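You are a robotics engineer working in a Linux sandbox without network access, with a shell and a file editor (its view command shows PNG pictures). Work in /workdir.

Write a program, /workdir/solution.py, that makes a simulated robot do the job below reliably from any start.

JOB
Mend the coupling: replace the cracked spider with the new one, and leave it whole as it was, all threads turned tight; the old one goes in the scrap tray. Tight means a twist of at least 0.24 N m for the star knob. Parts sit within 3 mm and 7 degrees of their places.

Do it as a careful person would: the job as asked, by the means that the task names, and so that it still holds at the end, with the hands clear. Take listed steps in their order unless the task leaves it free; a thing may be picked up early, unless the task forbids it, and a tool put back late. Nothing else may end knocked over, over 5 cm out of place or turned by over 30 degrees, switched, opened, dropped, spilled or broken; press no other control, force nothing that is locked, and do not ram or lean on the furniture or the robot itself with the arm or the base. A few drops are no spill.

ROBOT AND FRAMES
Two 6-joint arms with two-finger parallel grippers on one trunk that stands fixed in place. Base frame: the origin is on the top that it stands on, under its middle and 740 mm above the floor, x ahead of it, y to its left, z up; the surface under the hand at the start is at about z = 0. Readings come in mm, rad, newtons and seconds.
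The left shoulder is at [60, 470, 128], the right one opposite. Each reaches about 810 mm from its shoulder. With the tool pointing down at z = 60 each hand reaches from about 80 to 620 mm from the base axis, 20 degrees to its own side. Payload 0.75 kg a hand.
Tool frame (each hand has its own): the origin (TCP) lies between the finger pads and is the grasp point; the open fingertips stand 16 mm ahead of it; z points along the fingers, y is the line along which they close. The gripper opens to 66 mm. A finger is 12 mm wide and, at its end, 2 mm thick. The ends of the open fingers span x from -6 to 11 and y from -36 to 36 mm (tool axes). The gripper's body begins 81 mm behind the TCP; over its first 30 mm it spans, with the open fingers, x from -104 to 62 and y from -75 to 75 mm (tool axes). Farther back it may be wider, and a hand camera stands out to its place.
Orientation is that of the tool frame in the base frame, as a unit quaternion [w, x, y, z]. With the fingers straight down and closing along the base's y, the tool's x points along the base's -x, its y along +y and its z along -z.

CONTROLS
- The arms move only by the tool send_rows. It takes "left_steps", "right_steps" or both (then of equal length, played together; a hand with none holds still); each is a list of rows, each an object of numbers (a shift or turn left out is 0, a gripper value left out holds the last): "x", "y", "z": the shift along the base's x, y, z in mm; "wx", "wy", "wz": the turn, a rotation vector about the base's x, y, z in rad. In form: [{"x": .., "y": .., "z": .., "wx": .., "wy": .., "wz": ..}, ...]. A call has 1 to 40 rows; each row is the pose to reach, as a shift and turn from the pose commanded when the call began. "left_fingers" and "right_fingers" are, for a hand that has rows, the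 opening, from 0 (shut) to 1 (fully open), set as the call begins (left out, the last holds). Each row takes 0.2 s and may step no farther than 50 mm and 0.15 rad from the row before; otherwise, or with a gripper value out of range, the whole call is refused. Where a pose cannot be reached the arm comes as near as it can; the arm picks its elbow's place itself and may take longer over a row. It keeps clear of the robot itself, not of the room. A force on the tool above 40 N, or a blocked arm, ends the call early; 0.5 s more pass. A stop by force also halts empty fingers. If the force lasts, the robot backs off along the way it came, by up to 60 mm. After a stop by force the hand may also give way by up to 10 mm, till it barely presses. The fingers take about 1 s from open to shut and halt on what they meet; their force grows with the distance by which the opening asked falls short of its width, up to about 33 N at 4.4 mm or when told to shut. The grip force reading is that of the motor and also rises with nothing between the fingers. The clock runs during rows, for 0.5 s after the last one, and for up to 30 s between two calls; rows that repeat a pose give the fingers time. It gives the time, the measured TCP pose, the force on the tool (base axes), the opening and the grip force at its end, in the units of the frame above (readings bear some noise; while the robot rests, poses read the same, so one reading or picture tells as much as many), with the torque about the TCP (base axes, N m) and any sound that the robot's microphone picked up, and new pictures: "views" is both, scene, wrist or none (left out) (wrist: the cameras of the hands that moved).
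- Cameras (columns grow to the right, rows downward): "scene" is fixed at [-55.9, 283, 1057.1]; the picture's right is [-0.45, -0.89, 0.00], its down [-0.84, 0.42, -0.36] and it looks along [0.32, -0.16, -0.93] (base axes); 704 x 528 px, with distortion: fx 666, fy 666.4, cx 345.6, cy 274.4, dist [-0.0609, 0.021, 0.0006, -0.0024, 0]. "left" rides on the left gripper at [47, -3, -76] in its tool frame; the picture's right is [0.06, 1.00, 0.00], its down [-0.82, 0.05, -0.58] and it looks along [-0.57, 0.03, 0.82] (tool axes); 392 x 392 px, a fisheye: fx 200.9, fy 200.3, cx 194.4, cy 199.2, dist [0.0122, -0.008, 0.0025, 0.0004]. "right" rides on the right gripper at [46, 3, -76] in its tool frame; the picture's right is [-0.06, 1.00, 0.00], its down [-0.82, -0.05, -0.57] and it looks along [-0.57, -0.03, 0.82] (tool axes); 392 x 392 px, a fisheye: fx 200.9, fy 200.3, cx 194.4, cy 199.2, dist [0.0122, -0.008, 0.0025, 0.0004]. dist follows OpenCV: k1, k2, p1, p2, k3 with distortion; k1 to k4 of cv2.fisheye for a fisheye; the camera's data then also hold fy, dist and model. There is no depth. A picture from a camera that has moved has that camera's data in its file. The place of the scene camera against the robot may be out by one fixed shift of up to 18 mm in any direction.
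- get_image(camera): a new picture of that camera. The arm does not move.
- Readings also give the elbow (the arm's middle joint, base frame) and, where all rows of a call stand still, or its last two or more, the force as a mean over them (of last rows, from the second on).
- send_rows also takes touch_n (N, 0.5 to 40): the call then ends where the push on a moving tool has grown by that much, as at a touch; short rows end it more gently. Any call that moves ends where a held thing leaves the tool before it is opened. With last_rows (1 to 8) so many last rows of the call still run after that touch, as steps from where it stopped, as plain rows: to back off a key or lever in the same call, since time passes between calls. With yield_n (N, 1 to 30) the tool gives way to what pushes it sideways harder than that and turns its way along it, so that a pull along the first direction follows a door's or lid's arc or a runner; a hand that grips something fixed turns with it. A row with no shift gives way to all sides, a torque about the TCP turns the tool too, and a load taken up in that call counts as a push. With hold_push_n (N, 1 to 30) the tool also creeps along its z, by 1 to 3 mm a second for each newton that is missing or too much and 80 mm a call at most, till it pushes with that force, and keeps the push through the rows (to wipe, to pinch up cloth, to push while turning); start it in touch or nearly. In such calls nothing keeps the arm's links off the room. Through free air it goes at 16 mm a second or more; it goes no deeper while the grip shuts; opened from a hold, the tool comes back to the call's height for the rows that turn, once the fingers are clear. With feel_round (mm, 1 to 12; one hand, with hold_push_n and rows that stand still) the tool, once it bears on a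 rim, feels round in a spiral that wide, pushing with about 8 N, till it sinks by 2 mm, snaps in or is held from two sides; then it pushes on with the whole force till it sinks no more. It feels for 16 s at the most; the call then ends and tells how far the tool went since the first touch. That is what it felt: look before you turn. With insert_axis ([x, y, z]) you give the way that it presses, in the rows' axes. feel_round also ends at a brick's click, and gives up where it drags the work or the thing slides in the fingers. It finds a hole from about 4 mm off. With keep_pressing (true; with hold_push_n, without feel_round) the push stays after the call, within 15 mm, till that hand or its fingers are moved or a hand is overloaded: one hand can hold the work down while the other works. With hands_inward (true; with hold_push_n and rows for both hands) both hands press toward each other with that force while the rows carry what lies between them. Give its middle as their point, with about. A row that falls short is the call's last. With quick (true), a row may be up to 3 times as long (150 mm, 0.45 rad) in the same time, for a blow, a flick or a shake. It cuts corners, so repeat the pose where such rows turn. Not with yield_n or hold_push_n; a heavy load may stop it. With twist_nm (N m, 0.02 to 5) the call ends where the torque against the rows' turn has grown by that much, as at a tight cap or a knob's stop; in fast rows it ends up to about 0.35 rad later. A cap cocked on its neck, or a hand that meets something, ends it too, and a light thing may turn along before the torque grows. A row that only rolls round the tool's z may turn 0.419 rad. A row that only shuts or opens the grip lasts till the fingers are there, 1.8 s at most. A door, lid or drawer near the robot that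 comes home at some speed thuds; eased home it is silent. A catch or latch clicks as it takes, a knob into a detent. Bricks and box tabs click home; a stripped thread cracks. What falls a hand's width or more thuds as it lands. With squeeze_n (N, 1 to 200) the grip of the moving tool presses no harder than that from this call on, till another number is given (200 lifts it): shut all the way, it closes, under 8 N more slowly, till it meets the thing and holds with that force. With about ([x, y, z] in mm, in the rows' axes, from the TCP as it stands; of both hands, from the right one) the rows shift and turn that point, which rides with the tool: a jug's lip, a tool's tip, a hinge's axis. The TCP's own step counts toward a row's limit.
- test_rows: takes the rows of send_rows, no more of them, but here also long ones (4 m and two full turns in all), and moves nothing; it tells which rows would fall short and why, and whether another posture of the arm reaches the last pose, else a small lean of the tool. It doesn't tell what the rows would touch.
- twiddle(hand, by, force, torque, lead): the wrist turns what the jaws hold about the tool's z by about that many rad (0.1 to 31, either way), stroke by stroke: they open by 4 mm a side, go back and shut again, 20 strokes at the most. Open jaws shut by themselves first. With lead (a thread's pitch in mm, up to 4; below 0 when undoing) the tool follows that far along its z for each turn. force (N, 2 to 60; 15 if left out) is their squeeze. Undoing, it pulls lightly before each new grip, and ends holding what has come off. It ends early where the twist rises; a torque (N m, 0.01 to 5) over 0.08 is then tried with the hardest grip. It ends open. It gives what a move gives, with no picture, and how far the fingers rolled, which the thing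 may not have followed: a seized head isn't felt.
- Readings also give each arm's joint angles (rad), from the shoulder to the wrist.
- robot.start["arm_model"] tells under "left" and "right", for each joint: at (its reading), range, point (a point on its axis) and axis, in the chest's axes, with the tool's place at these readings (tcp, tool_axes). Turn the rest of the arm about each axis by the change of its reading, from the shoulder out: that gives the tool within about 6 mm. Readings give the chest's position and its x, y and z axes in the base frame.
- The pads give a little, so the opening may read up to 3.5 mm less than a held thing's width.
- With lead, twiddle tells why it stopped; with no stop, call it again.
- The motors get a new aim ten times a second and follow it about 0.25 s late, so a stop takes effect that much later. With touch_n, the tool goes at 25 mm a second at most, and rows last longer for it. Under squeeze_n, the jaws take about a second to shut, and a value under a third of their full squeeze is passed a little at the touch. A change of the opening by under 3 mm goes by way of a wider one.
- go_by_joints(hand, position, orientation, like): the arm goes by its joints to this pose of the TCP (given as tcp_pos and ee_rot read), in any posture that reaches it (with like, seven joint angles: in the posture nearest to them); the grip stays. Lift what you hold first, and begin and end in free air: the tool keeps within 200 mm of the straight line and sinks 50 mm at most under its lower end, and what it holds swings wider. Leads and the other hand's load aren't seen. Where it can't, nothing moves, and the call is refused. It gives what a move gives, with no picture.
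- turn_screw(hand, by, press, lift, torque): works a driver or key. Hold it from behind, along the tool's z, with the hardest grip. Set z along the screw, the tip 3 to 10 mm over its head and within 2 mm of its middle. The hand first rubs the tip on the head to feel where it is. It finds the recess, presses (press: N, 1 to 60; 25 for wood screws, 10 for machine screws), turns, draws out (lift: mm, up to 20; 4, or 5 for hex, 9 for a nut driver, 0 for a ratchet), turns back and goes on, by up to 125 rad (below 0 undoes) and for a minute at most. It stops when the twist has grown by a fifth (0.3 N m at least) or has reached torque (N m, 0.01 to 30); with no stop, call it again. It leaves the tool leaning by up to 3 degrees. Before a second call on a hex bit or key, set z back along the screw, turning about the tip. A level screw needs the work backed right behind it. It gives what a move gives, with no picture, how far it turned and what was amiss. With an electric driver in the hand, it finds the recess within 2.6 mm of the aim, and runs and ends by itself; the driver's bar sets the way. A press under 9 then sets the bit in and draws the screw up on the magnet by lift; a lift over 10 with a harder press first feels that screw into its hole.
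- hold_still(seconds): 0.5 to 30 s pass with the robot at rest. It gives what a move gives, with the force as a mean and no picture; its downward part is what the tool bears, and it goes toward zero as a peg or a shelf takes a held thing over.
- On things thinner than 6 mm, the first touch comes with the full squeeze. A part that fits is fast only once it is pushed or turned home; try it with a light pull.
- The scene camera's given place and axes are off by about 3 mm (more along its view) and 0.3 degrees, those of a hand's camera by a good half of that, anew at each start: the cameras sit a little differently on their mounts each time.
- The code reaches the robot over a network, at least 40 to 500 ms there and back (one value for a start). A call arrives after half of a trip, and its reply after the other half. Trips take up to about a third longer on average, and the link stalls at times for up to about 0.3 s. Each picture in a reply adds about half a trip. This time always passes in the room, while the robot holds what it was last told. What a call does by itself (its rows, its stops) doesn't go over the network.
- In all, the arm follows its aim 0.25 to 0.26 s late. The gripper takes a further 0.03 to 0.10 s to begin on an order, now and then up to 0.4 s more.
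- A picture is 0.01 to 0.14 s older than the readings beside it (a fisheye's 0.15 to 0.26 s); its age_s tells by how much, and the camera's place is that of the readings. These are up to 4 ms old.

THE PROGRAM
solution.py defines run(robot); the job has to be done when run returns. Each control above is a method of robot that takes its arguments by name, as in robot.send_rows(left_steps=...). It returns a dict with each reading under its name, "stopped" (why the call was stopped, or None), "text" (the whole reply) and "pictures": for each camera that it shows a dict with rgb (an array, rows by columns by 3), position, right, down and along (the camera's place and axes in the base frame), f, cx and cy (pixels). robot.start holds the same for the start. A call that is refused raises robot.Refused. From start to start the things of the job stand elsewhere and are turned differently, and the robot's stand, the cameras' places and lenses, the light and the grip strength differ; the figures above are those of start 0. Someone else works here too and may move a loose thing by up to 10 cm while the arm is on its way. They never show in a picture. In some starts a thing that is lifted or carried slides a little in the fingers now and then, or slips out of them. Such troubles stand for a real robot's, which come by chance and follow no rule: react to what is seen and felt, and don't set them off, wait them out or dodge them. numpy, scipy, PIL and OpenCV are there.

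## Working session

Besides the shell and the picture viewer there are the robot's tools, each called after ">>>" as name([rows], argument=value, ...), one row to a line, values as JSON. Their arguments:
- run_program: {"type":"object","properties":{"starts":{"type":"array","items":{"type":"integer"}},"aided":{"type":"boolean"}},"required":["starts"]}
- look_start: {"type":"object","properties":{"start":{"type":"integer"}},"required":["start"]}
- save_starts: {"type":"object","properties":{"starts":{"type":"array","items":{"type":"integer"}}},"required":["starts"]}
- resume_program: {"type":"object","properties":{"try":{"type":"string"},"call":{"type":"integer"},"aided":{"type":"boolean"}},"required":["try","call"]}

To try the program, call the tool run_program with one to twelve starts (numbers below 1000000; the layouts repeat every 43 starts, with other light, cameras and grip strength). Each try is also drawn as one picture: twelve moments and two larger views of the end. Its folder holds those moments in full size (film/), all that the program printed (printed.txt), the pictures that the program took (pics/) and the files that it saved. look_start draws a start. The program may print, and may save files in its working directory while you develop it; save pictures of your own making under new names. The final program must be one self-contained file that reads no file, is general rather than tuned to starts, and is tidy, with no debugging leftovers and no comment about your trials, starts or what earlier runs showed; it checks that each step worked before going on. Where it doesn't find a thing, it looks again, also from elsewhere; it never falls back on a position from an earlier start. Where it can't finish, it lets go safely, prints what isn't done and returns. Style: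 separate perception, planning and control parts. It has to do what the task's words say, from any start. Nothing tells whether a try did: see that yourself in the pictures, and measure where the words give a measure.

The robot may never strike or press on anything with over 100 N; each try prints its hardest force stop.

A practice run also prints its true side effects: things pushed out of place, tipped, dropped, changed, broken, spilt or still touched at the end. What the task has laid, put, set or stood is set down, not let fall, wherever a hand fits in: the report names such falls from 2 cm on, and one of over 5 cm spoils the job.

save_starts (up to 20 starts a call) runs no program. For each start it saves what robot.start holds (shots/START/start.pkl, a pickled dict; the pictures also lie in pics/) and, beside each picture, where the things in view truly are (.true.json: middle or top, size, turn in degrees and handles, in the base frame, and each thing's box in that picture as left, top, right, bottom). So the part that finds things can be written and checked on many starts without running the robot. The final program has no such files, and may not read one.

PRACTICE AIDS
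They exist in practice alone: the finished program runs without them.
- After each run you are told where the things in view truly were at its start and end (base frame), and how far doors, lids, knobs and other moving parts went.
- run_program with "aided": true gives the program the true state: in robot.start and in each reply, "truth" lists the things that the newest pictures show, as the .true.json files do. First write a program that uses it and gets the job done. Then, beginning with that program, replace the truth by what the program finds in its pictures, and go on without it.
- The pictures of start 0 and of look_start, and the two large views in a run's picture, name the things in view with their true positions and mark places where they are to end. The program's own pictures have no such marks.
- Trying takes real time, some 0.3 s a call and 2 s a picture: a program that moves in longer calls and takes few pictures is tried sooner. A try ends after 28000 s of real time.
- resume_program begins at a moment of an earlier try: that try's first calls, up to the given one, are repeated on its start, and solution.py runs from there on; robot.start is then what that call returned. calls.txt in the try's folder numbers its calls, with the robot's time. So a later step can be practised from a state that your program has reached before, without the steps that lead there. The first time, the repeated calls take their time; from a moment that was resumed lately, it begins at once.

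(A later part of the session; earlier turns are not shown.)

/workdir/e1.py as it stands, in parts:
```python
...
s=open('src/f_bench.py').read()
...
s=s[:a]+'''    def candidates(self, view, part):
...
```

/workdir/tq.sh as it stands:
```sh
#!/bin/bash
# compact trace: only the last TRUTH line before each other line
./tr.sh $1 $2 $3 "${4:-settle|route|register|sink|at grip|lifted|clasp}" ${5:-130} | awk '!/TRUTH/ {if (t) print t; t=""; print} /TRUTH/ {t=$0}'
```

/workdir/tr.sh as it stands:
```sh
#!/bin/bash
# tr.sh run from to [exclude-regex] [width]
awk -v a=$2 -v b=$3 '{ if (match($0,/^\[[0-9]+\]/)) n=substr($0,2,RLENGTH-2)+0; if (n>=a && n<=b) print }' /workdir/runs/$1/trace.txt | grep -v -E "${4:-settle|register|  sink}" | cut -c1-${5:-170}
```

```bash
cd /workdir && cat src/a_geometry.py src/c_edges.py src/d_hand.py src/e_find.py
```

```text
import contextlib
import copy
import itertools
from dataclasses import dataclass, field, replace
from functools import partial
from operator import itemgetter

import cv2
import numpy as np
from scipy import linalg, ndimage, spatial
from scipy.spatial.transform import Rotation

# ======================================================================================
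# Geometry. Lengths are in mm and angles in rad; a pose is a 4 x 4 matrix.
# ======================================================================================

DEG = np.pi / 180
UP = np.array([0.0, 0.0, 1.0])


def pose(position=(0, 0, 0), rotation=None):
    T = np.eye(4)
    T[:3, 3] = position
    if rotation is not None:
        T[:3, :3] = rotation
    return T


def turn(vector):
    return Rotation.from_rotvec(vector).as_matrix()


def turn_vector(rotation):
    return Rotation.from_matrix(rotation).as_rotvec()


def upright(position, yaw=0.0):
    return pose(position, turn(UP * yaw))


def inverse(T):
    return pose(-T[:3, :3].T @ T[:3, 3], T[:3, :3].T)


def apply(T, points):
    return np.asarray(points, float) @ T[:3, :3].T + T[:3, 3]


def spread_out(poses, points):
    """The points, given in a frame, at each of that frame's poses."""
    return np.einsum("...ij,nj->...ni", poses[..., :3, :3], points) + poses[..., None, :3, 3]


def shifted(T, shift):
    return pose(T[:3, 3] + shift, T[:3, :3])


def nudged(T, step):
    """T shifted by step[:3] and turned about its own origin by step[3:], in the outer frame's axes."""
    return pose(T[:3, 3] + step[:3], turn(step[3:6]) @ T[:3, :3])


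def difference(T, reference):
    """The step that nudges reference into T."""
    return np.r_[T[:3, 3] - reference[:3, 3], turn_vector(T[:3, :3] @ reference[:3, :3].T)]


def alike(T, reference, shift, angle):
    step = difference(T, reference)
    return norm(step[:3]) < shift and norm(step[3:]) < angle


def yaw_of(T):
    return np.arctan2(T[1, 0] - T[0, 1], T[0, 0] + T[1, 1])


def tilt_of(T):
    return np.arccos(np.clip(T[2, 2], -1, 1))


def levelled(T, z):
    return upright([T[0, 3], T[1, 3], z], yaw_of(T))


def wrap(angle, period=2 * np.pi):
    return (angle + period / 2) % period - period / 2


def heading(angle):
    return np.array([np.cos(angle), np.sin(angle)])


def norm(vectors):
    return np.linalg.norm(vectors, axis=-1)


def unit(vectors):
    return vectors / np.maximum(norm(vectors), 1e-9)[..., None]


def circle(radius, centre=(0, 0), count=24):
    return heading(np.arange(count) * 2 * np.pi / count).T * radius + centre


def arc(radius, first, last, count, centre=(0, 0)):
    return heading(np.linspace(first, last, count)).T * radius + centre


def rounded_box(length, width, radius, count=4):
    x, y = length / 2 - radius, width / 2 - radius
    corners = [(x, y), (-x, y), (-x, -y), (x, -y)]
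    points = np.vstack([arc(radius, k * np.pi / 2, (k + 1) * np.pi / 2, count, c) for k, c in enumerate(corners)])
    return points[norm(points - np.roll(points, 1, 0)) > 1e-6]


def turned_2d(points, angle):
    return points @ turn(UP * angle)[:2, :2].T


class Prism:
    """An upright solid of one material: an anticlockwise outline, less its holes, from z0 to z1."""

    def __init__(self, material, outline, z0, z1, holes=(), trust=1.0):
        self.material, self.z0, self.z1, self.trust = material, z0, z1, trust
        loops = [np.asarray(outline, float)] + [np.asarray(hole, float)[::-1] for hole in holes]
        self.outline, self.holes = loops[0], holes
        self.start = np.vstack(loops)
        self.run = np.vstack([np.roll(loop, -1, 0) - loop for loop in loops])
        self.normal = unit(self.run[:, ::-1] * [1, -1])
        before = unit(np.vstack([loop - np.roll(loop, 1, 0) for loop in loops]))
        self.normal_before = before[:, ::-1] * [1, -1]
        self.centre = np.r_[(loops[0].min(0) + loops[0].max(0)) / 2, (z0 + z1) / 2]
        self.radius = np.hypot(norm(loops[0] - self.centre[:2]).max(), (z1 - z0) / 2)

    def hit(self, eye, rays):
        """Distance along each unit ray to this solid, inf where it misses."""
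        distance = np.full(len(rays), np.inf)
        offset = self.centre - eye
        near = np.flatnonzero(offset @ offset - (rays @ offset) ** 2 < self.radius ** 2)
        if len(near) == 0:
            return distance
        d, rel = rays[near], self.start - eye[:2]
        with np.errstate(divide="ignore", invalid="ignore"):
            cross = np.outer(d[:, 0], self.run[:, 1]) - np.outer(d[:, 1], self.run[:, 0])
            t = (rel[:, 0] * self.run[:, 1] - rel[:, 1] * self.run[:, 0]) / cross
            along = (np.outer(d[:, 1], rel[:, 0]) - np.outer(d[:, 0], rel[:, 1])) / cross
            crossing = (along >= 0) & (along < 1) & (t > 0)
            z = eye[2] + t * d[:, 2:]
            best = np.where(crossing & (z >= self.z0) & (z <= self.z1), t, np.inf).min(1)
            if not self.z0 <= eye[2] <= self.z1:
                cap = (np.clip(eye[2], self.z0, self.z1) - eye[2]) / d[:, 2]
                inside = (crossing & (t > cap[:, None])).sum(1) % 2 == 1
                best = np.where(inside & (cap > 0), np.minimum(best, cap), best)
        distance[near] = best
        return distance

    def contour(self, eye, spacing):
        """Points and tangents along the edges at which the solid ends, as seen from eye."""
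        rel = eye[:2] - self.start
        facing = (rel * self.normal).sum(1) > 0
        lengths = norm(self.run)
        ends = np.cumsum(lengths)
        marks = np.arange(spacing / 2, ends[-1], spacing)
        side = np.searchsorted(ends, marks)
        xy = self.start[side] + self.run[side] * (1 - (ends[side] - marks) / lengths[side])[:, None]
        tangent = np.c_[unit(self.run[side]), np.zeros(len(side))]
        points, tangents = [], []
        for z, cap_seen in ((self.z1, eye[2] > self.z1), (self.z0, eye[2] < self.z0)):
            keep = facing[side] != cap_seen
            points.append(np.c_[xy[keep], np.full(keep.sum(), z)])
            tangents.append(tangent[keep])
        heights = np.arange(self.z0 + spacing / 2, self.z1, spacing)
        for corner in self.start[facing != ((rel * self.normal_before).sum(1) > 0)]:
            points.append(np.c_[np.tile(corner, (len(heights), 1)), heights])
            tangents.append(np.tile(UP, (len(heights), 1)))
        return np.vstack(points), np.vstack(tangents)

    def moved(self, T):
        """This solid at an upright pose."""
        outline, *holes = (turned_2d(loop, yaw_of(T)) + T[:2, 3] for loop in (self.outline, *self.holes))
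        return Prism(self.material, outline, self.z0 + T[2, 3], self.z1 + T[2, 3], holes, self.trust)

    def corners(self):
        return np.vstack([np.c_[self.outline, np.full(len(self.outline), z)] for z in (self.z0, self.z1)])


FINGERS_DOWN = np.diag([-1.0, 1.0, -1.0])


def tool_pose(position, yaw, lean=0.0):
    """Fingers down, the camera looking toward `yaw`; `lean` swings the tips that way about the closing line."""
    return pose(position, turn(UP * yaw) @ turn([0, -lean, 0]) @ FINGERS_DOWN)


def tool_yaw(T):
    return np.arctan2(-T[0, 1], T[1, 1])


# ======================================================================================
# Perception, part 1: cameras, and fitting the outline of a model to a picture.
# ======================================================================================

class View:
    """One picture with its lens. All that it measures is in the frame in which `pose` is given."""

    def __init__(self, picture):
        self.rgb = np.asarray(picture["rgb"], np.float32)
        axes = np.c_[picture["right"], picture["down"], picture["along"]]
        self.pose = pose(picture["position"], Rotation.from_matrix(axes).as_matrix())
        self.focal = np.array([picture["f"], picture.get("fy", picture["f"])])
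        self.middle = np.array([picture["cx"], picture["cy"]])
        self.fisheye = picture.get("model") == "fisheye"
        self.dist = np.array(picture.get("dist", np.zeros(5)), float)
        self.open = np.ones(self.rgb.shape[:2], bool)
        self.open[:3] = self.open[-3:] = self.open[:, :3] = self.open[:, -3:] = False
        if self.fisheye:
            rows, columns = np.indices(self.open.shape)
            self.open &= np.hypot(columns - self.middle[0], rows - self.middle[1]) < 1.03 * self.focal[0]

    @property
    def eye(self):
        return self.pose[:3, 3]

    def project(self, points):
        p = apply(inverse(self.pose), np.atleast_2d(points))
        k = self.dist
        if self.fisheye:
            r = np.maximum(norm(p[:, :2]), 1e-9)
            a = np.minimum(np.arctan2(r, p[:, 2]), 1.5)
            xy = p[:, :2] * (a * np.polyval([k[3], k[2], k[1], k[0], 1], a * a) / r)[:, None]
        else:
            xy = np.clip(p[:, :2] / np.maximum(p[:, 2:], 1e-3), -2, 2)
            r2, (x, y) = (xy ** 2).sum(1), xy.T
            xy = xy * np.polyval([k[4], k[1], k[0], 1], r2)[:, None] + np.c_[
                2 * k[2] * x * y + k[3] * (r2 + 2 * x * x), k[2] * (r2 + 2 * y * y) + 2 * k[3] * x * y]
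        return xy * self.focal + self.middle

    def rays(self, pixels):
        flat = ((np.atleast_2d(pixels) - self.middle) / self.focal).astype(float)
        if self.fisheye:
            r = np.maximum(norm(flat), 1e-9)
            a = np.minimum(r, 1.5)
            for _ in range(3):
                a = np.minimum(r / np.polyval([*self.dist[3::-1], 1], a * a), 1.5)
            d = np.c_[flat * (np.sin(a) / r)[:, None], np.cos(a)]
        else:
            straight = cv2.undistortPoints(flat[:, None], np.eye(3), self.dist)[:, 0] if len(flat) else flat
            d = unit(np.c_[straight, np.ones(len(flat))])
        return d @ self.pose[:3, :3].T

    def on_level(self, pixels, z):
        d = self.rays(pixels)
        return self.eye + d * ((z - self.eye[2]) / np.minimum(d[:, 2], -1e-3))[:, None]

    def picks(self, mask, pixels):
        column, row = np.clip(np.rint(pixels), 0, np.array(mask.shape[::-1]) - 1).astype(int).T
        return mask[row, column]

    def sees(self, pixels):
        return self.picks(self.open, pixels)

    def colours(self, pixels):
        grid = np.asarray(pixels, np.float32)
        flat = grid.reshape(-1, 2)
        padded = np.resize(flat, (-(-max(len(flat), 1) // 256) * 256, 2)).reshape(-1, 256, 2)
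        found = cv2.remap(self.rgb, padded, None, cv2.INTER_LINEAR, borderMode=cv2.BORDER_REPLICATE)
        return found.reshape(-1, 3)[:len(flat)].reshape(grid.shape[:-1] + (3,))

    def hide(self, points, margin=2):
        """Take the convex hull of these points out of what the picture is trusted to show."""
        hull = cv2.convexHull(np.rint(self.project(points)).astype(np.int32))
        covered = cv2.fillConvexPoly(np.zeros(self.open.shape, np.uint8), hull, 1)
        self.open &= cv2.dilate(covered, np.ones((2 * margin + 1,) * 2, np.uint8)) == 0


def tones(rgb):
    """Redness, blueness and lightness as logarithms: differences of these do not depend on the light."""
    r, g, b = np.moveaxis(np.log(np.asarray(rgb, np.float32) + 10), -1, 0)
    return np.stack([r - g, b - g, (r + g + b) / 3], -1)


@dataclass(eq=False)
class Body:
    solids: list
    pose: np.ndarray = field(default_factory=lambda: np.eye(4))

    def corners(self):
        return apply(self.pose, np.vstack([solid.corners() for solid in self.solids]))


def cast(eye, rays, bodies):
    """Distance to, and material of, the first body on each ray. Behind them all lies the mat."""
    distance, material = np.full(len(rays), np.inf), np.full(len(rays), MAT)
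    for body in bodies:
        local_eye, local_rays = apply(inverse(body.pose), eye), rays @ body.pose[:3, :3]
        for solid in body.solids:
            t = solid.hit(local_eye, local_rays)
            material[t < distance] = solid.material
            distance = np.minimum(distance, t)
    return distance, material


@dataclass
class Outline:
    """The visible edges of a body: points and tangents in its frame, and the colour step across each."""
    points: np.ndarray
    tangents: np.ndarray
    steps: np.ndarray
    trust: np.ndarray

    def in_picture(self, view, body_pose):
        pixels = view.project(apply(body_pose, self.points))
        along = unit(view.project(apply(body_pose, self.points + 0.1 * self.tangents)) - pixels)
        return pixels, along[:, ::-1] * [1, -1]


def outline_of(view, body, others=(), spacing=3.0):
    """Edges of the body that the view shows against another material, `spacing` pixels apart."""
    eye = apply(inverse(body.pose), view.eye)
    pieces = [solid.contour(eye, max(0.8, spacing * norm(solid.centre - eye) / view.focal[0])) for solid in body.solids]
    points, tangents = (np.vstack(column) for column in zip(*pieces))
    trust = np.concatenate([np.full(len(p), solid.trust) for solid, (p, _) in zip(body.solids, pieces)])
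    pixels, across = Outline(points, tangents, None, None).in_picture(view, body.pose)
    keep = np.flatnonzero(view.sees(pixels + 2 * across) & view.sees(pixels - 2 * across) & (trust > 0))
    reach = apply(body.pose, points[keep]) - view.eye
    rays = np.vstack([unit(reach)] + [view.rays(pixels[keep] + k * across[keep]) for k in (-1.2, 1.2)])
    distance, material = (a.reshape(3, -1) for a in cast(view.eye, rays, [body, *others]))
    good = (distance[0] > norm(reach) - 1.0) & (material[1] != material[2])
    steps = TONES[material[2]] - TONES[material[1]]
    steps[:, 2] *= np.select([(material[1:] == m).any(0) for m in (BLACK, MIRROR, STEEL)], [0.9, 0.6, 0.08], 0.3)
    keep = keep[good]
    return Outline(points[keep], tangents[keep], unit(steps[good]), trust[keep])


def find_edges(view, pixels, across, steps, reach):
    """Search across each model edge for its colour step. Returns the offsets in pixels and their weights."""
    offsets = np.arange(-reach - 2.5, reach + 2.6, 0.5)
    line = pixels[:, None] + across[:, None] * offsets[:, None]
    beside = across[:, None, ::-1] * [0.8, -0.8]
    rgb = (view.colours(line) + view.colours(line + beside) + view.colours(line - beside)) / 3
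    level = (tones(rgb) * steps[:, None]).sum(-1)
    score = (level[:, 8:] + level[:, 6:-2] - level[:, 2:-6] - level[:, :-8]) / 2
    peak = (score[:, 1:-1] >= score[:, :-2]) & (score[:, 1:-1] > score[:, 2:])
    liking = np.where(peak, score[:, 1:-1], 0) * np.exp(-0.5 * (offsets[5:-5] / reach) ** 2)
    rows, best = np.arange(len(pixels)), liking.argmax(1)
    strength = np.where(liking[rows, best] > 0, score[rows, best + 1], 0)
    window = rgb[rows[:, None], best[:, None] + np.arange(11)]
    jump = window[:, 9] - window[:, 1]
    slope = np.maximum((np.diff(window, axis=1) * jump[:, None]).sum(-1), 0) ** 2 + 1e-9
    offset = offsets[5:-5][best] + slope @ (np.arange(10) - 4.5) / slope.sum(1) / 2
    weight = np.clip((strength - 0.03) / 0.12, 0, 1) * view.sees(pixels + across * offset[:, None])
    return offset, weight


def best_shift(view, outline, body_pose, reach):
    """The shift of the whole outline in the picture, up to `reach` pixels, that meets most of its edges."""
    pixels, across = outline.in_picture(view, body_pose)
    grid = np.arange(-reach, reach + 0.1, 1.5)
    shifts = np.stack(np.meshgrid(grid, grid), -1).reshape(-1, 2)
    pick = slice(None, None, 1 + len(pixels) // 250)
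    spots, step = pixels[pick, None] + shifts, 2.5 * across[pick, None]
    change = ((tones(view.colours(spots + step)) - tones(view.colours(spots - step))) * outline.steps[pick, None]).sum(-1)
    return shifts[np.clip(change, -0.05, 0.3).sum(0).argmax()]


@dataclass
class Fit:
    pose: np.ndarray
    count: int = 0
    support: float = 0.0
    information: np.ndarray = field(default_factory=lambda: np.zeros((6, 6)))

    @property
    def merit(self):
        """The edge points that were met, less a share of those that were missed."""
        return self.count * (1.7 - 0.7 / self.support) if self.count else -14.0


def pixel_jacobian(view, points, pivot):
    """How the points' pixels move with a shift, and a turn about the pivot, of their body: n x 2 x 6."""
    base = view.project(points)
    by_shift = np.stack([(view.project(points + 0.01 * axis) - base) / 0.01 for axis in np.eye(3)], -1)
    return np.concatenate([by_shift, np.cross((points - pivot)[:, None], by_shift)], -1)


def edge_misses(view, outline, body_pose, pivot, reach, search):
    """How far the picture's edges lie from the outline's, the weight of each, and how they change with a nudge of the body."""
    pixels, across = outline.in_picture(view, body_pose)
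    if reach == 0:
        offset, weight = across @ best_shift(view, outline, body_pose, search), np.ones(len(pixels))
    else:
        offset, weight = find_edges(view, pixels, across, outline.steps, reach)
    return offset, weight, outline.trust, np.einsum("ni,nij->nj", across, pixel_jacobian(view, apply(body_pose, outline.points), pivot))


def fit_body(views, body, spread, others=(), reaches=(6, 4, 3, 2, 2), search=0, pivot=None):
    """Move the body onto the pictures' edges. `spread` (six sigmas or a covariance) says how far it may be
    nudged about the pivot, which is its own origin unless given."""
    prior = np.linalg.inv(np.diag(np.square(spread)) if np.ndim(spread) == 1 else spread)
    start = anchor = pose(body.pose[:3, 3] if pivot is None else pivot)
    T, result = body.pose, Fit(body.pose)
    for stage, reach in enumerate(((0,) if search else ()) + tuple(reaches)):
        if stage < 2 or stage % 2 == 1:
            outlines = [(view, outline_of(view, Body(body.solids, T), others)) for view in views]
        misses = [edge_misses(view, outline, T, anchor[:3, 3], reach, search) for view, outline in outlines if len(outline.points) >= 8]
        if not misses:
            return Fit(T)
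        offset, weight, trust, J = (np.concatenate(column) for column in zip(*misses))
        step, pull = np.zeros(6), prior @ difference(anchor, start)
        for scale in np.geomspace(max(reach, 2) * 0.7, max(reach * 0.2, 0.5), 5) if reach else (50,):
            w = weight * trust / (1 + ((offset - J @ step) / scale) ** 2) ** 2
            w = w / max(0.8, scale) ** 2 if reach else w / len(w)
            information = (J.T * w) @ J
            step = np.linalg.solve(information + prior, (J.T * w) @ offset - pull)
        anchor = nudged(anchor, step)
        T = anchor @ inverse(start) @ body.pose
        met = (weight > 0.3) & (np.abs(offset - J @ step) < 1.0)
        result = Fit(T, int(met.sum()), float(met.mean()), information)
    return result


TONES = tones(COLOURS)


# ======================================================================================
# Perception, part 2: the hand in its own camera's picture.
# ======================================================================================

# One finger in the tool frame, y counted from half the opening: two silhouette lines and two blocks that hold it.
FINGER_LINES = [np.array([(5.5, -0.1, 16.4), (-1.8, 0.05, 15.6)]),
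                np.array([(-2.5, 0.2, 13.3), (-7.6, 1.7, -0.7), (-13.0, 3.1, -15.8), (-18.5, 4.7, -30.4)]),
                np.array([(8.9, 3.7, 12.7), (10.7, 6.9, 4.4), (12.8, 12.2, -6.9), (14.4, 16.2, -15.3)])]
FINGER_BLOCKS = [np.array([(7.3, 0, 16.3), (-2.4, 0, 16.3), (7.5, 2, 16), (18, 23, -31), (20, 4.5, -31),
                           (-18.5, 4.6, -30), (-28, 7, -52), (-28, 30, -52), (23, 29, -50)]),
                 np.array(list(itertools.product((-30, 0, 16, 30.5), (5, 15, 26), (-50, -60, -72))))]


def finger_points(points, sign, width):
    return (points + [0, width / 2, 0]) * [1, sign, 1]


def hide_hand(view, tool, width):
    for sign, block in itertools.product((-1, 1), FINGER_BLOCKS):
        view.hide(apply(tool, finger_points(block, sign, width)))
    view.open[int(view.middle[1] + 0.7 * view.focal[1]):] = False


def finger_edges(view, sign, width):
    """Points along one finger's silhouette, their pixels, and the direction into the finger at each."""
    points, tangents, inward = [], [], []
    for corners, side in zip(FINGER_LINES, (1, 1, -1)):
        corners = finger_points(corners, sign, width)
        run = np.diff(corners, axis=0)
        points.append((corners[:-1, None] + run[:, None] * np.linspace(0.06, 0.94, 8)[:, None]).reshape(-1, 3))
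        tangents.append(np.repeat(unit(run), 8, 0))
        inward += [side * sign] * 8 * len(run)
    pixels, across = Outline(np.vstack(points), np.vstack(tangents), None, None).in_picture(view, np.eye(4))
    return np.vstack(points), pixels, across * np.array(inward)[:, None]


def true_mount(shots, mount):
    """The camera's pose in the tool frame, corrected by pictures (view, opening) of the fingers against the mat."""
    into_finger = unit(np.array([0.6, 0.8, -0.3]))

    def measure(shift):
        for (view, width), sign in itertools.product(shots, (-1, 1)):
            view.pose = shifted(mount, shift)
            points, pixels, across = finger_edges(view, sign, width)
            yield view, pixels, across, -np.einsum("ni,nij->nj", across, pixel_jacobian(view, points, np.zeros(3))[..., :3])

    shifts = np.array(list(itertools.product(np.arange(-5, 5.1, 0.5), np.arange(-5, 5.1, 0.5), np.arange(-5, 5.1, 2.5))))
    score, offsets = -0.01 * norm(shifts) ** 2, np.arange(-25, 25.1, 0.5)
    for view, pixels, across, J in measure(np.zeros(3)):
        level = tones(view.colours(pixels[:, None] + across[:, None] * offsets[:, None])) @ into_finger
        change = np.clip(np.roll(level, -3, 1) - np.roll(level, 3, 1), -0.1, 0.25)
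        score += np.take_along_axis(change, np.clip(np.rint(2 * J @ shifts.T).astype(int) + 50, 4, 96), 1).sum(0)
    shift = shifts[score.argmax()]
    for _ in range(3):
        found = [(J, *find_edges(view, pixels, across, np.tile(into_finger, (len(J), 1)), 2))
                 for view, pixels, across, J in measure(shift)]
        J, offset, weight = (np.concatenate(column) for column in zip(*found))
        weight = weight / (1 + offset ** 2) ** 2
        shift = shift + np.linalg.solve((J.T * weight) @ J + 0.3 * np.eye(3), (J.T * weight) @ offset - 0.3 * shift)
    return shifted(mount, shift)


# ======================================================================================
# Perception, part 3: finding things on the bench by their colour and shape.
# ======================================================================================

BENCH_LOW, BENCH_HIGH, CELL = np.array([-120.0, -560.0]), np.array([700.0, 560.0]), 4.0


def bench_grid(cell):
    """The middles of the bench's cells, as an array of x by y by 2."""
    return np.stack(np.meshgrid(*(np.arange(a, b, cell) for a, b in zip(BENCH_LOW, BENCH_HIGH)), indexing="ij"), -1)


def cover(loops):
    """The bench's cells that lie inside the first of these outlines and outside the others."""
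    loops = [np.rint((loop - BENCH_LOW)[:, ::-1] / CELL * 16).astype(np.int32) for loop in loops]
    return cv2.fillPoly(np.zeros(np.ceil((BENCH_HIGH - BENCH_LOW) / CELL).astype(int), np.uint8), loops, 1, shift=4) > 0


def shadow(points):
    """The bench's cells under the hull of these points."""
    return cover([cv2.convexHull(points[:, :2].astype(np.float32))[:, 0]])


def cell_of(points):
    cells = np.rint((np.clip(points[..., :2], BENCH_LOW, BENCH_HIGH - CELL) - BENCH_LOW) / CELL).astype(int)
    return cells[..., 0], cells[..., 1]


def colour_mask(view, material):
    """The pixels that may show this material, with the light's cast judged from the mat."""
    red, blue, light = np.moveaxis(tones(cv2.GaussianBlur(view.rgb, (0, 0), 0.7)), -1, 0)
    greenish = view.open & (red + blue < -0.24) & (np.abs(red - blue) < 0.45) & (light > 3.3)
    usual = [np.median(tone[greenish]) if greenish.sum() > 500 else known for tone, known in zip((red, blue, light), TONES[MAT])]
    warmth = red - blue - (usual[0] - usual[1]) + (TONES[MAT, 0] - TONES[MAT, 1])
    green = -(red + blue) / 2
    mat = (green > -0.27 * (usual[0] + usual[1])) & (np.abs(warmth - 0.06) < 0.25)
    if material == MAT:
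        return mat
    if material == RED:
        return (warmth > 0.45) & (green < -0.15)
    if material in (ORANGE, BROWN):
        return (warmth > (0.6 if material == ORANGE else 0.4)) & (green > -0.15)
    grey = ~mat & (warmth > -0.2) & (warmth < 0.35)
    return grey if material == BLACK else grey & (light > usual[2] - 0.5)


def footprint(kind, yaw, cell, margin=0.0):
    """The part seen from above, as a square of cells."""
    half = int((kind.radius + 14) / cell)
    picture = np.zeros((2 * half + 1,) * 2, np.uint8)
    for solid in kind.solids:
        cv2.fillPoly(picture, [np.rint(turned_2d(solid.outline, yaw)[:, ::-1] / cell + half).astype(np.int32)], 1)
    return ndimage.distance_transform_edt(picture == 0) * cell <= margin


def likely_places(view, kind, foot=0.0, count=3):
    """Upright poses at which the picture has the part's colour inside its outline and not around it."""
    cell = 3.0
    grid = bench_grid(cell)
    points = np.c_[grid.reshape(-1, 2), np.full(grid[..., 0].size, foot + 0.75 * kind.solids[0].z1)]
    pixels = view.project(points)
    seen = (view.sees(pixels) & (unit(points - view.eye)[:, 2] < -0.3)).reshape(grid.shape[:2])
    coloured = np.where(seen, view.picks(colour_mask(view, kind.colour), pixels).reshape(seen.shape), 0.3).astype(np.float32)
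    yaws = np.arange(0, kind.symmetry - 1e-6, 10 * DEG) if kind is not HUB else [0.0]
    scores = []
    for yaw in yaws:
        inside, ring = footprint(kind, yaw, cell), footprint(kind, yaw, cell, 13) & ~footprint(kind, yaw, cell, 4)
        scores.append(cv2.filter2D(coloured, -1, (inside / inside.sum() - ring / ring.sum()).astype(np.float32)))
    score, best_yaw = np.max(scores, 0), np.argmax(scores, 0)
    places = []
    while len(places) < count and score.max() > 0.3:
        at = np.unravel_index(score.argmax(), score.shape)
        places.append((float(score[at]), upright([*grid[at], foot], yaws[best_yaw[at]])))
        score[norm(grid - grid[at]) < kind.radius] = 0
    return places


def jaws_turn(views, positions):
    """The yaw of a hub that stands at a position in each view: its jaws are lighter than the shade between them."""
    outward = heading(np.arange(360) * DEG).T
    edges = np.zeros(360)
    for view, position in zip(views, positions):
        pixels = view.project(position + np.vstack([np.c_[25.7 * outward, np.full(360, z)] for z in (4, 6, 8, 10)]))
        light = tones(view.colours(pixels))[:, 2].reshape(-1, 360).mean(0)
        facing = np.clip(outward @ unit(view.eye[:2] - position[:2]) - 0.5, 0, 0.3) * view.sees(pixels).reshape(-1, 360).all(0)
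        edges += ndimage.gaussian_filter1d(light, 2, order=1, mode="wrap") * facing
    score = (np.roll(edges, JAW_HALF_ANGLE) - np.roll(edges, -JAW_HALF_ANGLE)).reshape(3, 120).sum(0)
    TRACE('jaws', score.argmax() - 60, score.max(), np.roll(score, -score.argmax())[12:-12].max())
    return (score.argmax() - 60) * DEG
```

```bash
cd /workdir && ./tq.sh 023_start67 322 346 'register|route' 150; echo; ./tq.sh 023_start74 90 97 'register|route' 150; echo; ./tq.sh 023_start72 152 159 'register|route' 150
```

```text
[322]    TRUTH upper hub (245.0, 49.0, 114.0) -90.0 0 [77.0, 151.0]
[324] match upper hub 70 0.89 [248.4   48.01  77.45] -90.36 0.37
[324] seated upper hub [ 0.07 -1.5   0.45]
[324] STEP fit the bridge 635.7 517.2
[324] fetch bridge [1.05, 0.79, 3.68]
[324] hold left 0.05 0.0 [ 0.  0. 19.]
[326] match bridge 218 0.96 [441.19  56.76   1.34] 0.07 0.28
[327] settle [ 1.31 -1.92  7.49] [-0.69 -0.19  0.15] [0. 0. 0. 0. 0. 0.] [-4.4  5.8  1.7]
[328] settle [0.15 0.34 3.74] [ 0.   -0.08 -0.07] [ -1.31  -5.41 -12.56   5.2    7.9    0.2 ] [ 3.4 -3.1  2.9]
[329] settle [-0.14 -0.87  1.63] [-0.34  0.04 -0.19] [ -1.41  -7.62 -14.06   4.71  11.17  -0.37] [ 2.1 -3.9  1.7]
[330] match bridge 255 0.97 [441.36  56.94   1.12] 0.04 0.36
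[331]   sink [442.02  56.74  31.1 ] [ 0.7  -0.21  2.98] [-3.3  3.   3.5]
[332]   sink [442.36  56.5   25.15] [ 1.04 -0.45  4.03] [ 1.  -2.5  3.5]
[332] MISHAP the fingers came down on something at the bridge
[335] fetch bridge [1.73, 1.01, 3.75]
[335] hold left -179.96 0.0 [ 0.  0. 19.]
[338] match bridge 218 0.94 [440.9   54.36   0.95] -0.23 0.44
[339] settle [-0.11 -1.   -1.1 ] [-0.23 -0.16 -0.1 ] [ -1.53  -8.4  -14.23   6.08  10.93  -1.7 ] [-1.4  1.9  1.1]
[340] settle [-1.69  1.3  -1.93] [0.36 0.17 0.02] [ -1.    -8.67 -12.05   6.32   6.84  -1.99] [ 2.2 -1.   3.1]
[341] settle [0.67 0.63 2.83] [ 0.01 -0.17  0.01] [-0.59 -9.35 -8.81  5.72  6.28 -1.39] [ 0.8 -1.3  1.1]
[342] settle [ 1.25 -1.07  3.36] [-0.35 -0.17  0.01] [ -0.84 -10.68  -9.16   5.03   7.38  -1.45] [-3.5  4.5 -1.7]
[343] match bridge 252 0.95 [440.49  54.13   0.84] -0.25 0.55
[344]   sink [439.83  54.45  31.14] [-0.6   0.33  3.3 ] [-4.3  4.   1.1]
[344] MISHAP the fingers came down on something at the bridge
[346] fetch bridge [3.06, 0.97, 3.58]
[346] hold left -0.25 0.0 [ 0.  0. 19.]

[90] settle [-0.71  1.    4.73] [ 0.5  -0.01 -0.02] [0. 0. 0. 0. 0. 0.] [1.5 2.4 4.5]
[91] settle [-0.29 -1.07  0.6 ] [ 0.01  0.17 -0.02] [ 0.72 -3.52 -8.57  2.96  4.77  1.11] [0.4 0.  2.4]
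[92] settle [0.3  0.51 2.33] [ 0.41 -0.25 -0.1 ] [ 0.07 -5.19 -6.76  4.19  5.08  0.61] [-3.8 -9.  -3.9]
[93] match right star knob 99 0.85 [244.49 -26.91 135.49] -90.62 0.12
[94]   sink [244.19 -26.64 169.6 ] [-0.32  0.29 -1.89] [1.5 3.9 3.8]
[95]   sink [244.71 -26.08 163.98] [ 0.2   0.85 -0.51] [1.8 2.3 3.7]
[96]   sink [244.71 -25.76 162.18] [0.21 1.17 2.69] [0.9 2.2 3.4]
[96] MISHAP the fingers came down on something at the right star knob

[153] match bridge 210 0.94 [295.99   1.35 124.78] -89.72 0.39
[154] settle [-1.39 -0.27  7.5 ] [-0.83 -0.35  0.16] [0. 0. 0. 0. 0. 0.] [  8.3 -14.1   0.8]
[155] settle [ 0.61 -0.43  0.47] [-0.2   0.31 -0.25] [  2.07 -13.78   1.77   0.67  -2.09   4.63] [  8.4 -16.5   3.3]
[156] match bridge 234 0.93 [296.12   1.19 124.39] -89.77 0.56
[157]   sink [295.89   0.38 155.54] [-0.18 -0.78  4.15] [  6.  -13.7   4.7]
[158]   sink [295.99  -0.4  149.37] [-0.08 -1.57  4.98] [  6.2 -12.5   3.8]
[158] MISHAP the fingers came down on something at the bridge
```

```bash
cd /workdir && ./tq.sh 023_start72 222 246 'register|route|settle|sink' 130; echo; ./tq.sh 023_start73 528 540 'register' 150; echo; ./tq.sh 023_start78 392 402 'register|route|settle|sink' 150
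```

```text
[222] clasp cracked spider 54.3 [ 5.1 -8.4  9.4]
[223]    TRUTH cracked spider (294.0, 1.0, 103.0) -90.0 0 [95.0, 112.0]
[223] lifted cracked spider [-0.01  1.06 -3.18] [-0.2 -1.2 -5.4]
[224]    TRUTH cracked spider (294.0, 1.0, 104.0) -90.0 0 [96.0, 112.0]
[224] grip cracked spider 177 183 0.95 [-0.24  0.11 18.12] [ 0.94 -0.22] 0.28 54.3
[224] drop inf [ 402.02 -268.02] 14.39
[224] spot cracked spider 0 7.01 [ 90. -98.] 28.78 57.26
[225]    TRUTH cracked spider (90.0, -98.0, 54.0) -31.0 1 [45.0, 62.0]
[226] grip cracked spider 180 180 0.93 [-0.22  0.05 18.12] [ 0.95 -0.2 ] 0.33 54.3
[232]    TRUTH cracked spider (90.0, -98.0, 8.0) -30.0 0 [0.0, 16.0]
[234] match cracked spider 125 0.79 [ 89.64 -99.    -0.28] -29.62 0.42
[234] fetch cracked spider [0.95, 1.67, 0.95]
[234] hold right -29.62 0.0 [ 0.  0. 20.]
[236]    TRUTH cracked spider (75.0, -50.0, 8.0) -30.0 0 [0.0, 16.0]
[237] match cracked spider 2 0.01 [ 88.83 -95.01  -0.29] -27.05 0.42
[237] match cracked spider 158 0.86 [ 75.76 -49.19  -0.75] 29.87 1.01
[237] match cracked spider 10 0.13 [153.49  31.71  -1.38] 7.39 0.1
[237] MISHAP the cracked spider is not where it was
[239] fetch cracked spider [inf, 2.03, 1.69]
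[239] hold right -30.13 28.0 [ 4.69  0.   21.27]
[242] match cracked spider 147 0.89 [ 75.54 -49.36  -1.42] -29.84 0.92
[245] match cracked spider 196 0.87 [ 75.94 -49.76  -1.46] -30.0 0.67

[528]    TRUTH star knob (244.0, -25.0, 162.0) 158.0 2 [151.0, 174.0]
[528]   sink [249.84 -23.36 176.39] [ 0.17 -0.81  2.11] [ 6.  14.5  3.8]
[529]    TRUTH star knob (245.0, -25.0, 160.0) 158.0 2 [148.0, 171.0]
[529]   sink [250.04 -23.56 173.75] [ 0.38 -1.01  2.48] [ 4.5 11.3  3.1]
[530]    TRUTH star knob (245.0, -25.0, 158.0) 158.0 2 [147.0, 170.0]
[530]   sink [250.05 -23.56 172.44] [ 0.38 -1.01  4.16] [3.4 8.2 2.4]
[530] offered right star knob 2.63 0.0 0.02
[531]    TRUTH star knob (245.0, -25.0, 155.0) 155.0 0 [144.0, 165.0]
[531] offered right star knob -1.6 0.0 -0.08
[533]    TRUTH star knob (245.0, -25.0, 154.0) -149.0 0 [143.0, 164.0]
[533] stroke 143.44 [247.98 -21.98 165.68] 0.06 [ 6.  -7.7  5.2] 2.81
[534] MISHAP the right arm was stopped: right hand out of reach, approached as far as the arm can
[537]    TRUTH star knob (245.0, -25.0, 154.0) -145.0 0 [143.0, 164.0]
[537] route [232.44 -15.67 158.72] [247.14 -24.33 212.44] 46 234.81 0.0

[392] offered bridge 29.13 0.0 0.3
[393]    TRUTH bearing bridge (235.0, -50.0, 157.0) -83.0 2 [148.0, 166.0]
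[393] offered bridge 26.88 0.0 0.0
[395]    TRUTH bearing bridge (228.0, -54.0, 161.0) -82.0 2 [152.0, 169.0]
[395] spot bridge 0 2.9 [370. -84.] 44.0 49.83
[398]    TRUTH bearing bridge (364.0, -93.0, 38.0) -79.0 1 [30.0, 46.0]
[398] grip bridge 12 27 0.12 [ 0.78 -0.61 19.07] [-15.11  -0.62] -170.05 35.7
[398] MISHAP the place for the bridge is not free
[400]    TRUTH bearing bridge (362.0, -95.0, 64.0) -79.0 2 [57.0, 71.0]
[400] spot bridge 0 4.1 [ 538. -266.] 56.0 16.89
```

```bash
cd /workdir && ./tq.sh 023_start78 358 394 'register|route|settle|sink' 130 | cut -c1-120 | head -60; python3 - <<'E'
import pickle,numpy as np
np.set_printoptions(precision=2,suppress=True,linewidth=200)
f=open('runs/023_start73/log.pkl','rb'); pickle.load(f); L=[]
try:
    while 1: L.append(pickle.load(f))
except EOFError: pass
for i in range(530,538):
    n,k,r=L[i]; rows=k.get('right_steps'); print(i+1,n,len(rows) if rows else '',{a:b for a,b in k.items() if 'steps' not in a},r['right_tcp_pos'],np.array(r['right_joint angles']),r['stopped'], np.array([[x[c] for c in ('x','y','z','wx','wy','wz')] for x in rows])[[0,-1]] if rows else '')
E
```

```text
[362]    TRUTH bearing bridge (261.0, -55.0, 169.0) -94.0 9 [149.0, 190.0]
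[362] grip bridge 89 217 0.92 [ 1.03 -0.84 18.66] [-15.9   0.2] -169.81 38.0
[369]    TRUTH bearing bridge (260.0, -56.0, 160.0) -94.0 2 [151.0, 169.0]
[369] grip bridge 107 206 0.88 [ 1.19 -0.85 18.8 ] [-17.78  -0.3 ] -169.25 38.3
[369] over seat [-14.62   5.77  -0.02] [ 1.74 -0.17  4.05]
[375]    TRUTH bearing bridge (240.0, -49.0, 159.0) -79.0 1 [153.0, 166.0]
[376] grip bridge 20 23 0.09 [ 1.26 -0.85 18.82] [-17.85  -0.32] -169.23 35.7
[376] over seat [ 5.25 -2.53  0.92] [-0.09 -0.05 -0.99]
[380]    TRUTH bearing bridge (245.0, -51.0, 159.0) -80.0 0 [153.0, 165.0]
[381] grip bridge 23 25 0.1 [ 1.3  -0.83 18.84] [-17.88  -0.33] -169.26 35.7
[381] over seat [ 0.2  -0.13  0.99] [-0.11  0.02  0.1 ]
[383]    TRUTH bearing bridge (243.0, -50.0, 159.0) -80.0 0 [153.0, 165.0]
[383] offered bridge 29.05 0.0 0.13
[384]    TRUTH bearing bridge (244.0, -50.0, 159.0) -80.0 0 [153.0, 165.0]
[384] offered bridge 29.13 0.6 0.05
[385]    TRUTH bearing bridge (244.0, -49.0, 159.0) -80.0 0 [153.0, 165.0]
[385] offered bridge 29.18 1.2 -0.06
[386] offered bridge 29.17 -0.6 0.18
[387] offered bridge 29.17 -1.2 0.23
[388]    TRUTH bearing bridge (243.0, -49.0, 159.0) -80.0 0 [153.0, 165.0]
[388] offered bridge 29.17 -1.8 0.19
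[389]    TRUTH bearing bridge (243.0, -49.0, 159.0) -81.0 0 [153.0, 165.0]
[389] offered bridge 29.36 -2.4 0.24
[390]    TRUTH bearing bridge (242.0, -48.0, 159.0) -79.0 0 [153.0, 165.0]
[390] offered bridge 29.18 1.8 -0.18
[391] offered bridge 29.13 2.4 -0.19
[392] offered bridge 29.13 0.0 0.3
[393]    TRUTH bearing bridge (235.0, -50.0, 157.0) -83.0 2 [148.0, 166.0]
[393] offered bridge 26.88 0.0 0.0
531 send_rows 3 {'hold_push_n': 6, 'feel_round': 3} [245.9, -20.9, 168.3] [ 1.19  0.45  0.    1.13 -0.02  1.55 -2.54] None [[0. 0. 0. 0. 0. 0.]
 [0. 0. 0. 0. 0. 0.]]
532 send_rows 1 {} [245.9, -20.9, 168.2] [ 1.19  0.45  0.    1.14 -0.02  1.55 -2.54] None [[ 0.66  0.03 -2.05  0.   -0.   -0.  ]
 [ 0.66  0.03 -2.05  0.   -0.   -0.  ]]
533 send_rows 14 {'twist_nm': 0.2} [244.0, -20.4, 165.4] [ 1.21  0.44  0.    1.16 -0.07  1.52  2.81] None [[ 0.    0.    0.    0.01  0.01 -0.38]
 [ 0.    0.    0.   -0.03 -0.02  0.94]]
534 send_rows 3 {'right_fingers': 0.6924242424242425} [244.3, -20.6, 165.3] [ 1.21  0.45  0.    1.16 -0.07  1.53  2.81] None [[0. 0. 0. 0. 0. 0.]
 [0. 0. 0. 0. 0. 0.]]
535 send_rows 4 {} [244.3, -20.6, 165.3] [ 1.21  0.45  0.    1.16 -0.07  1.53  2.81] None [[0. 0. 0. 0. 0. 0.]
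 [0. 0. 0. 0. 0. 0.]]
536 send_rows 2 {'right_fingers': 0.9318181818181818} [244.4, -20.5, 165.3] [ 1.21  0.45  0.    1.16 -0.08  1.53  2.81] None [[0. 0. 0. 0. 0. 0.]
 [0. 0. 0. 0. 0. 0.]]
537 send_rows 3 {} [228.4, -14.1, 158.6] [ 1.25  0.45  0.    1.18 -0.09  1.5   2.86] None [[ 0.84  0.7   2.85  0.   -0.    0.  ]
 [ 0.74  0.43  8.87  0.   -0.   -0.  ]]
538 send_rows 40 {'right_fingers': 0.7681818181818182} [217.6, -15.3, 227.4] [ 1.24  0.45  0.    0.94 -0.01  1.75 -1.48] None [[-0.18  0.05 16.73 -0.   -0.   -0.  ]
 [-1.6  -3.   62.38  0.11  0.08 -1.97]]
```

```bash
cd /workdir && python3 - <<'E'
import pickle,numpy as np,glob,re
np.set_printoptions(precision=2,suppress=True,linewidth=200)
f=open('runs/023_start73/log.pkl','rb'); s=pickle.load(f); print(s['arm_model']['right']['range']); L=[]
try:
    while 1: L.append(pickle.load(f))
except EOFError: pass
print(L[533][2]['text'][:900])
print(L[536][2]['text'][:900])
v=[float(l.split()[-1]) for p in glob.glob('runs/023_start*/trace.txt') for l in open(p) if ' stroke ' in l]
print(np.percentile(np.abs(v),[50,90,99,100]))
E
grep -l "out of reach" runs/01[4-9]*/trace.txt runs/02*/trace.txt; ./tq.sh 023_start78 345 362 'register|route|settle|sink' 130 | cut -c1-120
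```

```text
[[-3.05433, 3.05433], [-1.81514, 1.22173], [0.0, 0.0], [0.03491, 3.10669], [-3.05433, 3.05433], [-1.8326, 2.19911], [-3.05433, 3.05433]]
clock: 1290.3
left_tcp_pos: [224.6, 437.0, 288.2]
left_ee_rot: [-0.001, 0.018, 1.0, -0.013]
left_wrist_force: [0.8, -0.8, -0.4]
left_mean force: [0.74, -0.02, 0.39]
left_torque: [-0.01, 0.04, -0.01]
left_width: 45.6
left_gripper_force: 0.1
left_joint angles: [0.168, -0.606, 0.0, 1.909, 0.028, 1.838, 0.136]
left_elbow: [-59.5, 490.8, 409.0]
right_tcp_pos: [244.3, -20.6, 165.3]
right_ee_rot: [0.031, 0.714, 0.699, 0.022]
right_wrist_force: [0.4, -1.2, -1.0]
right_mean force: [-0.45, -2.09, -0.69]
right_torque: [0.14, 0.03, 0.01]
right_width: 45.5
right_gripper_force: 0.1
right_joint angles: [1.213, 0.445, 0.0, 1.155, -0.075, 1.527, 2.808]
right_elbow: [124.6, -297.8, 372.4]
right hand out of reach, approached as far as the arm can: row 1 (row 1: the arm can't take that pose from this posture; short by 0.0 mm and 0.052 rad)
right joints allow a turn about the tool's z of: [0.175, -5.76]
ches
clock: 1295.3
left_tcp_pos: [224.6, 437.0, 288.2]
left_ee_rot: [-0.001, 0.018, 1.0, -0.013]
left_wrist_force: [1.0, -0.4, 0.2]
left_torque: [0.0, 0.0, 0.01]
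left_width: 45.6
left_gripper_force: 0.0
left_joint angles: [0.168, -0.606, 0.0, 1.909, 0.028, 1.838, 0.136]
left_elbow: [-59.5, 490.8, 409.0]
right_tcp_pos: [228.4, -14.1, 158.6]
right_ee_rot: [0.034, 0.719, 0.693, 0.027]
right_wrist_force: [3.3, 0.3, -3.1]
right_torque: [0.21, 0.02, 0.07]
right_width: 62.4
right_gripper_force: 1.6
right_joint angles: [1.251, 0.445, 0.0, 1.178, -0.086, 1.501, 2.864]
right_elbow: [116.1, -295.5, 372.1]
right joints allow a turn about the tool's z of: [0.175, -5.934]
chest position: [-0.2, -0.0, 127.9]
chest axes: [[1.0, 0.0, 0.0], [0.0, 1.0, 0.0], [0.0, 0.0, 1.0]]
[2.78 2.82 2.85 2.88]
runs/018_start10/trace.txt
runs/020_start10/trace.txt
runs/020_start2/trace.txt
runs/020_start22/trace.txt
runs/020_start8/trace.txt
runs/022_start30/trace.txt
runs/023_start73/trace.txt
[345] grip bridge 130 223 0.91 [ 0.14 -0.8  19.08] [-8.17  0.02] -170.35 37.7
[345] over seat [-14.7    7.17   0.36] [ 1.68 -0.25  4.33]
[348]    TRUTH bearing bridge (261.0, -55.0, 157.0) -94.0 1 [149.0, 166.0]
[348] offered bridge 26.63 0.0 -0.24
[349] offered bridge 26.87 0.6 -0.29
[350] offered bridge 26.76 1.2 -0.34
[351] offered bridge 26.79 -0.6 -0.15
[352] offered bridge 26.79 -1.2 -0.11
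[353] offered bridge 26.79 -1.8 -0.02
[354] offered bridge 26.85 -2.4 0.13
[355] offered bridge 26.75 1.8 -0.47
[355] offered bridge 26.75 1.8 -0.47
[356]    TRUTH bearing bridge (262.0, -55.0, 157.0) -93.0 1 [149.0, 166.0]
[356] offered bridge 26.77 0.0 -0.19
[357]    TRUTH bearing bridge (268.0, -50.0, 157.0) -89.0 2 [149.0, 165.0]
[357] offered bridge 25.12 0.0 -0.13
[362]    TRUTH bearing bridge (261.0, -55.0, 169.0) -94.0 9 [149.0, 190.0]
[362] grip bridge 89 217 0.92 [ 1.03 -0.84 18.66] [-15.9   0.2] -169.81 38.0
```

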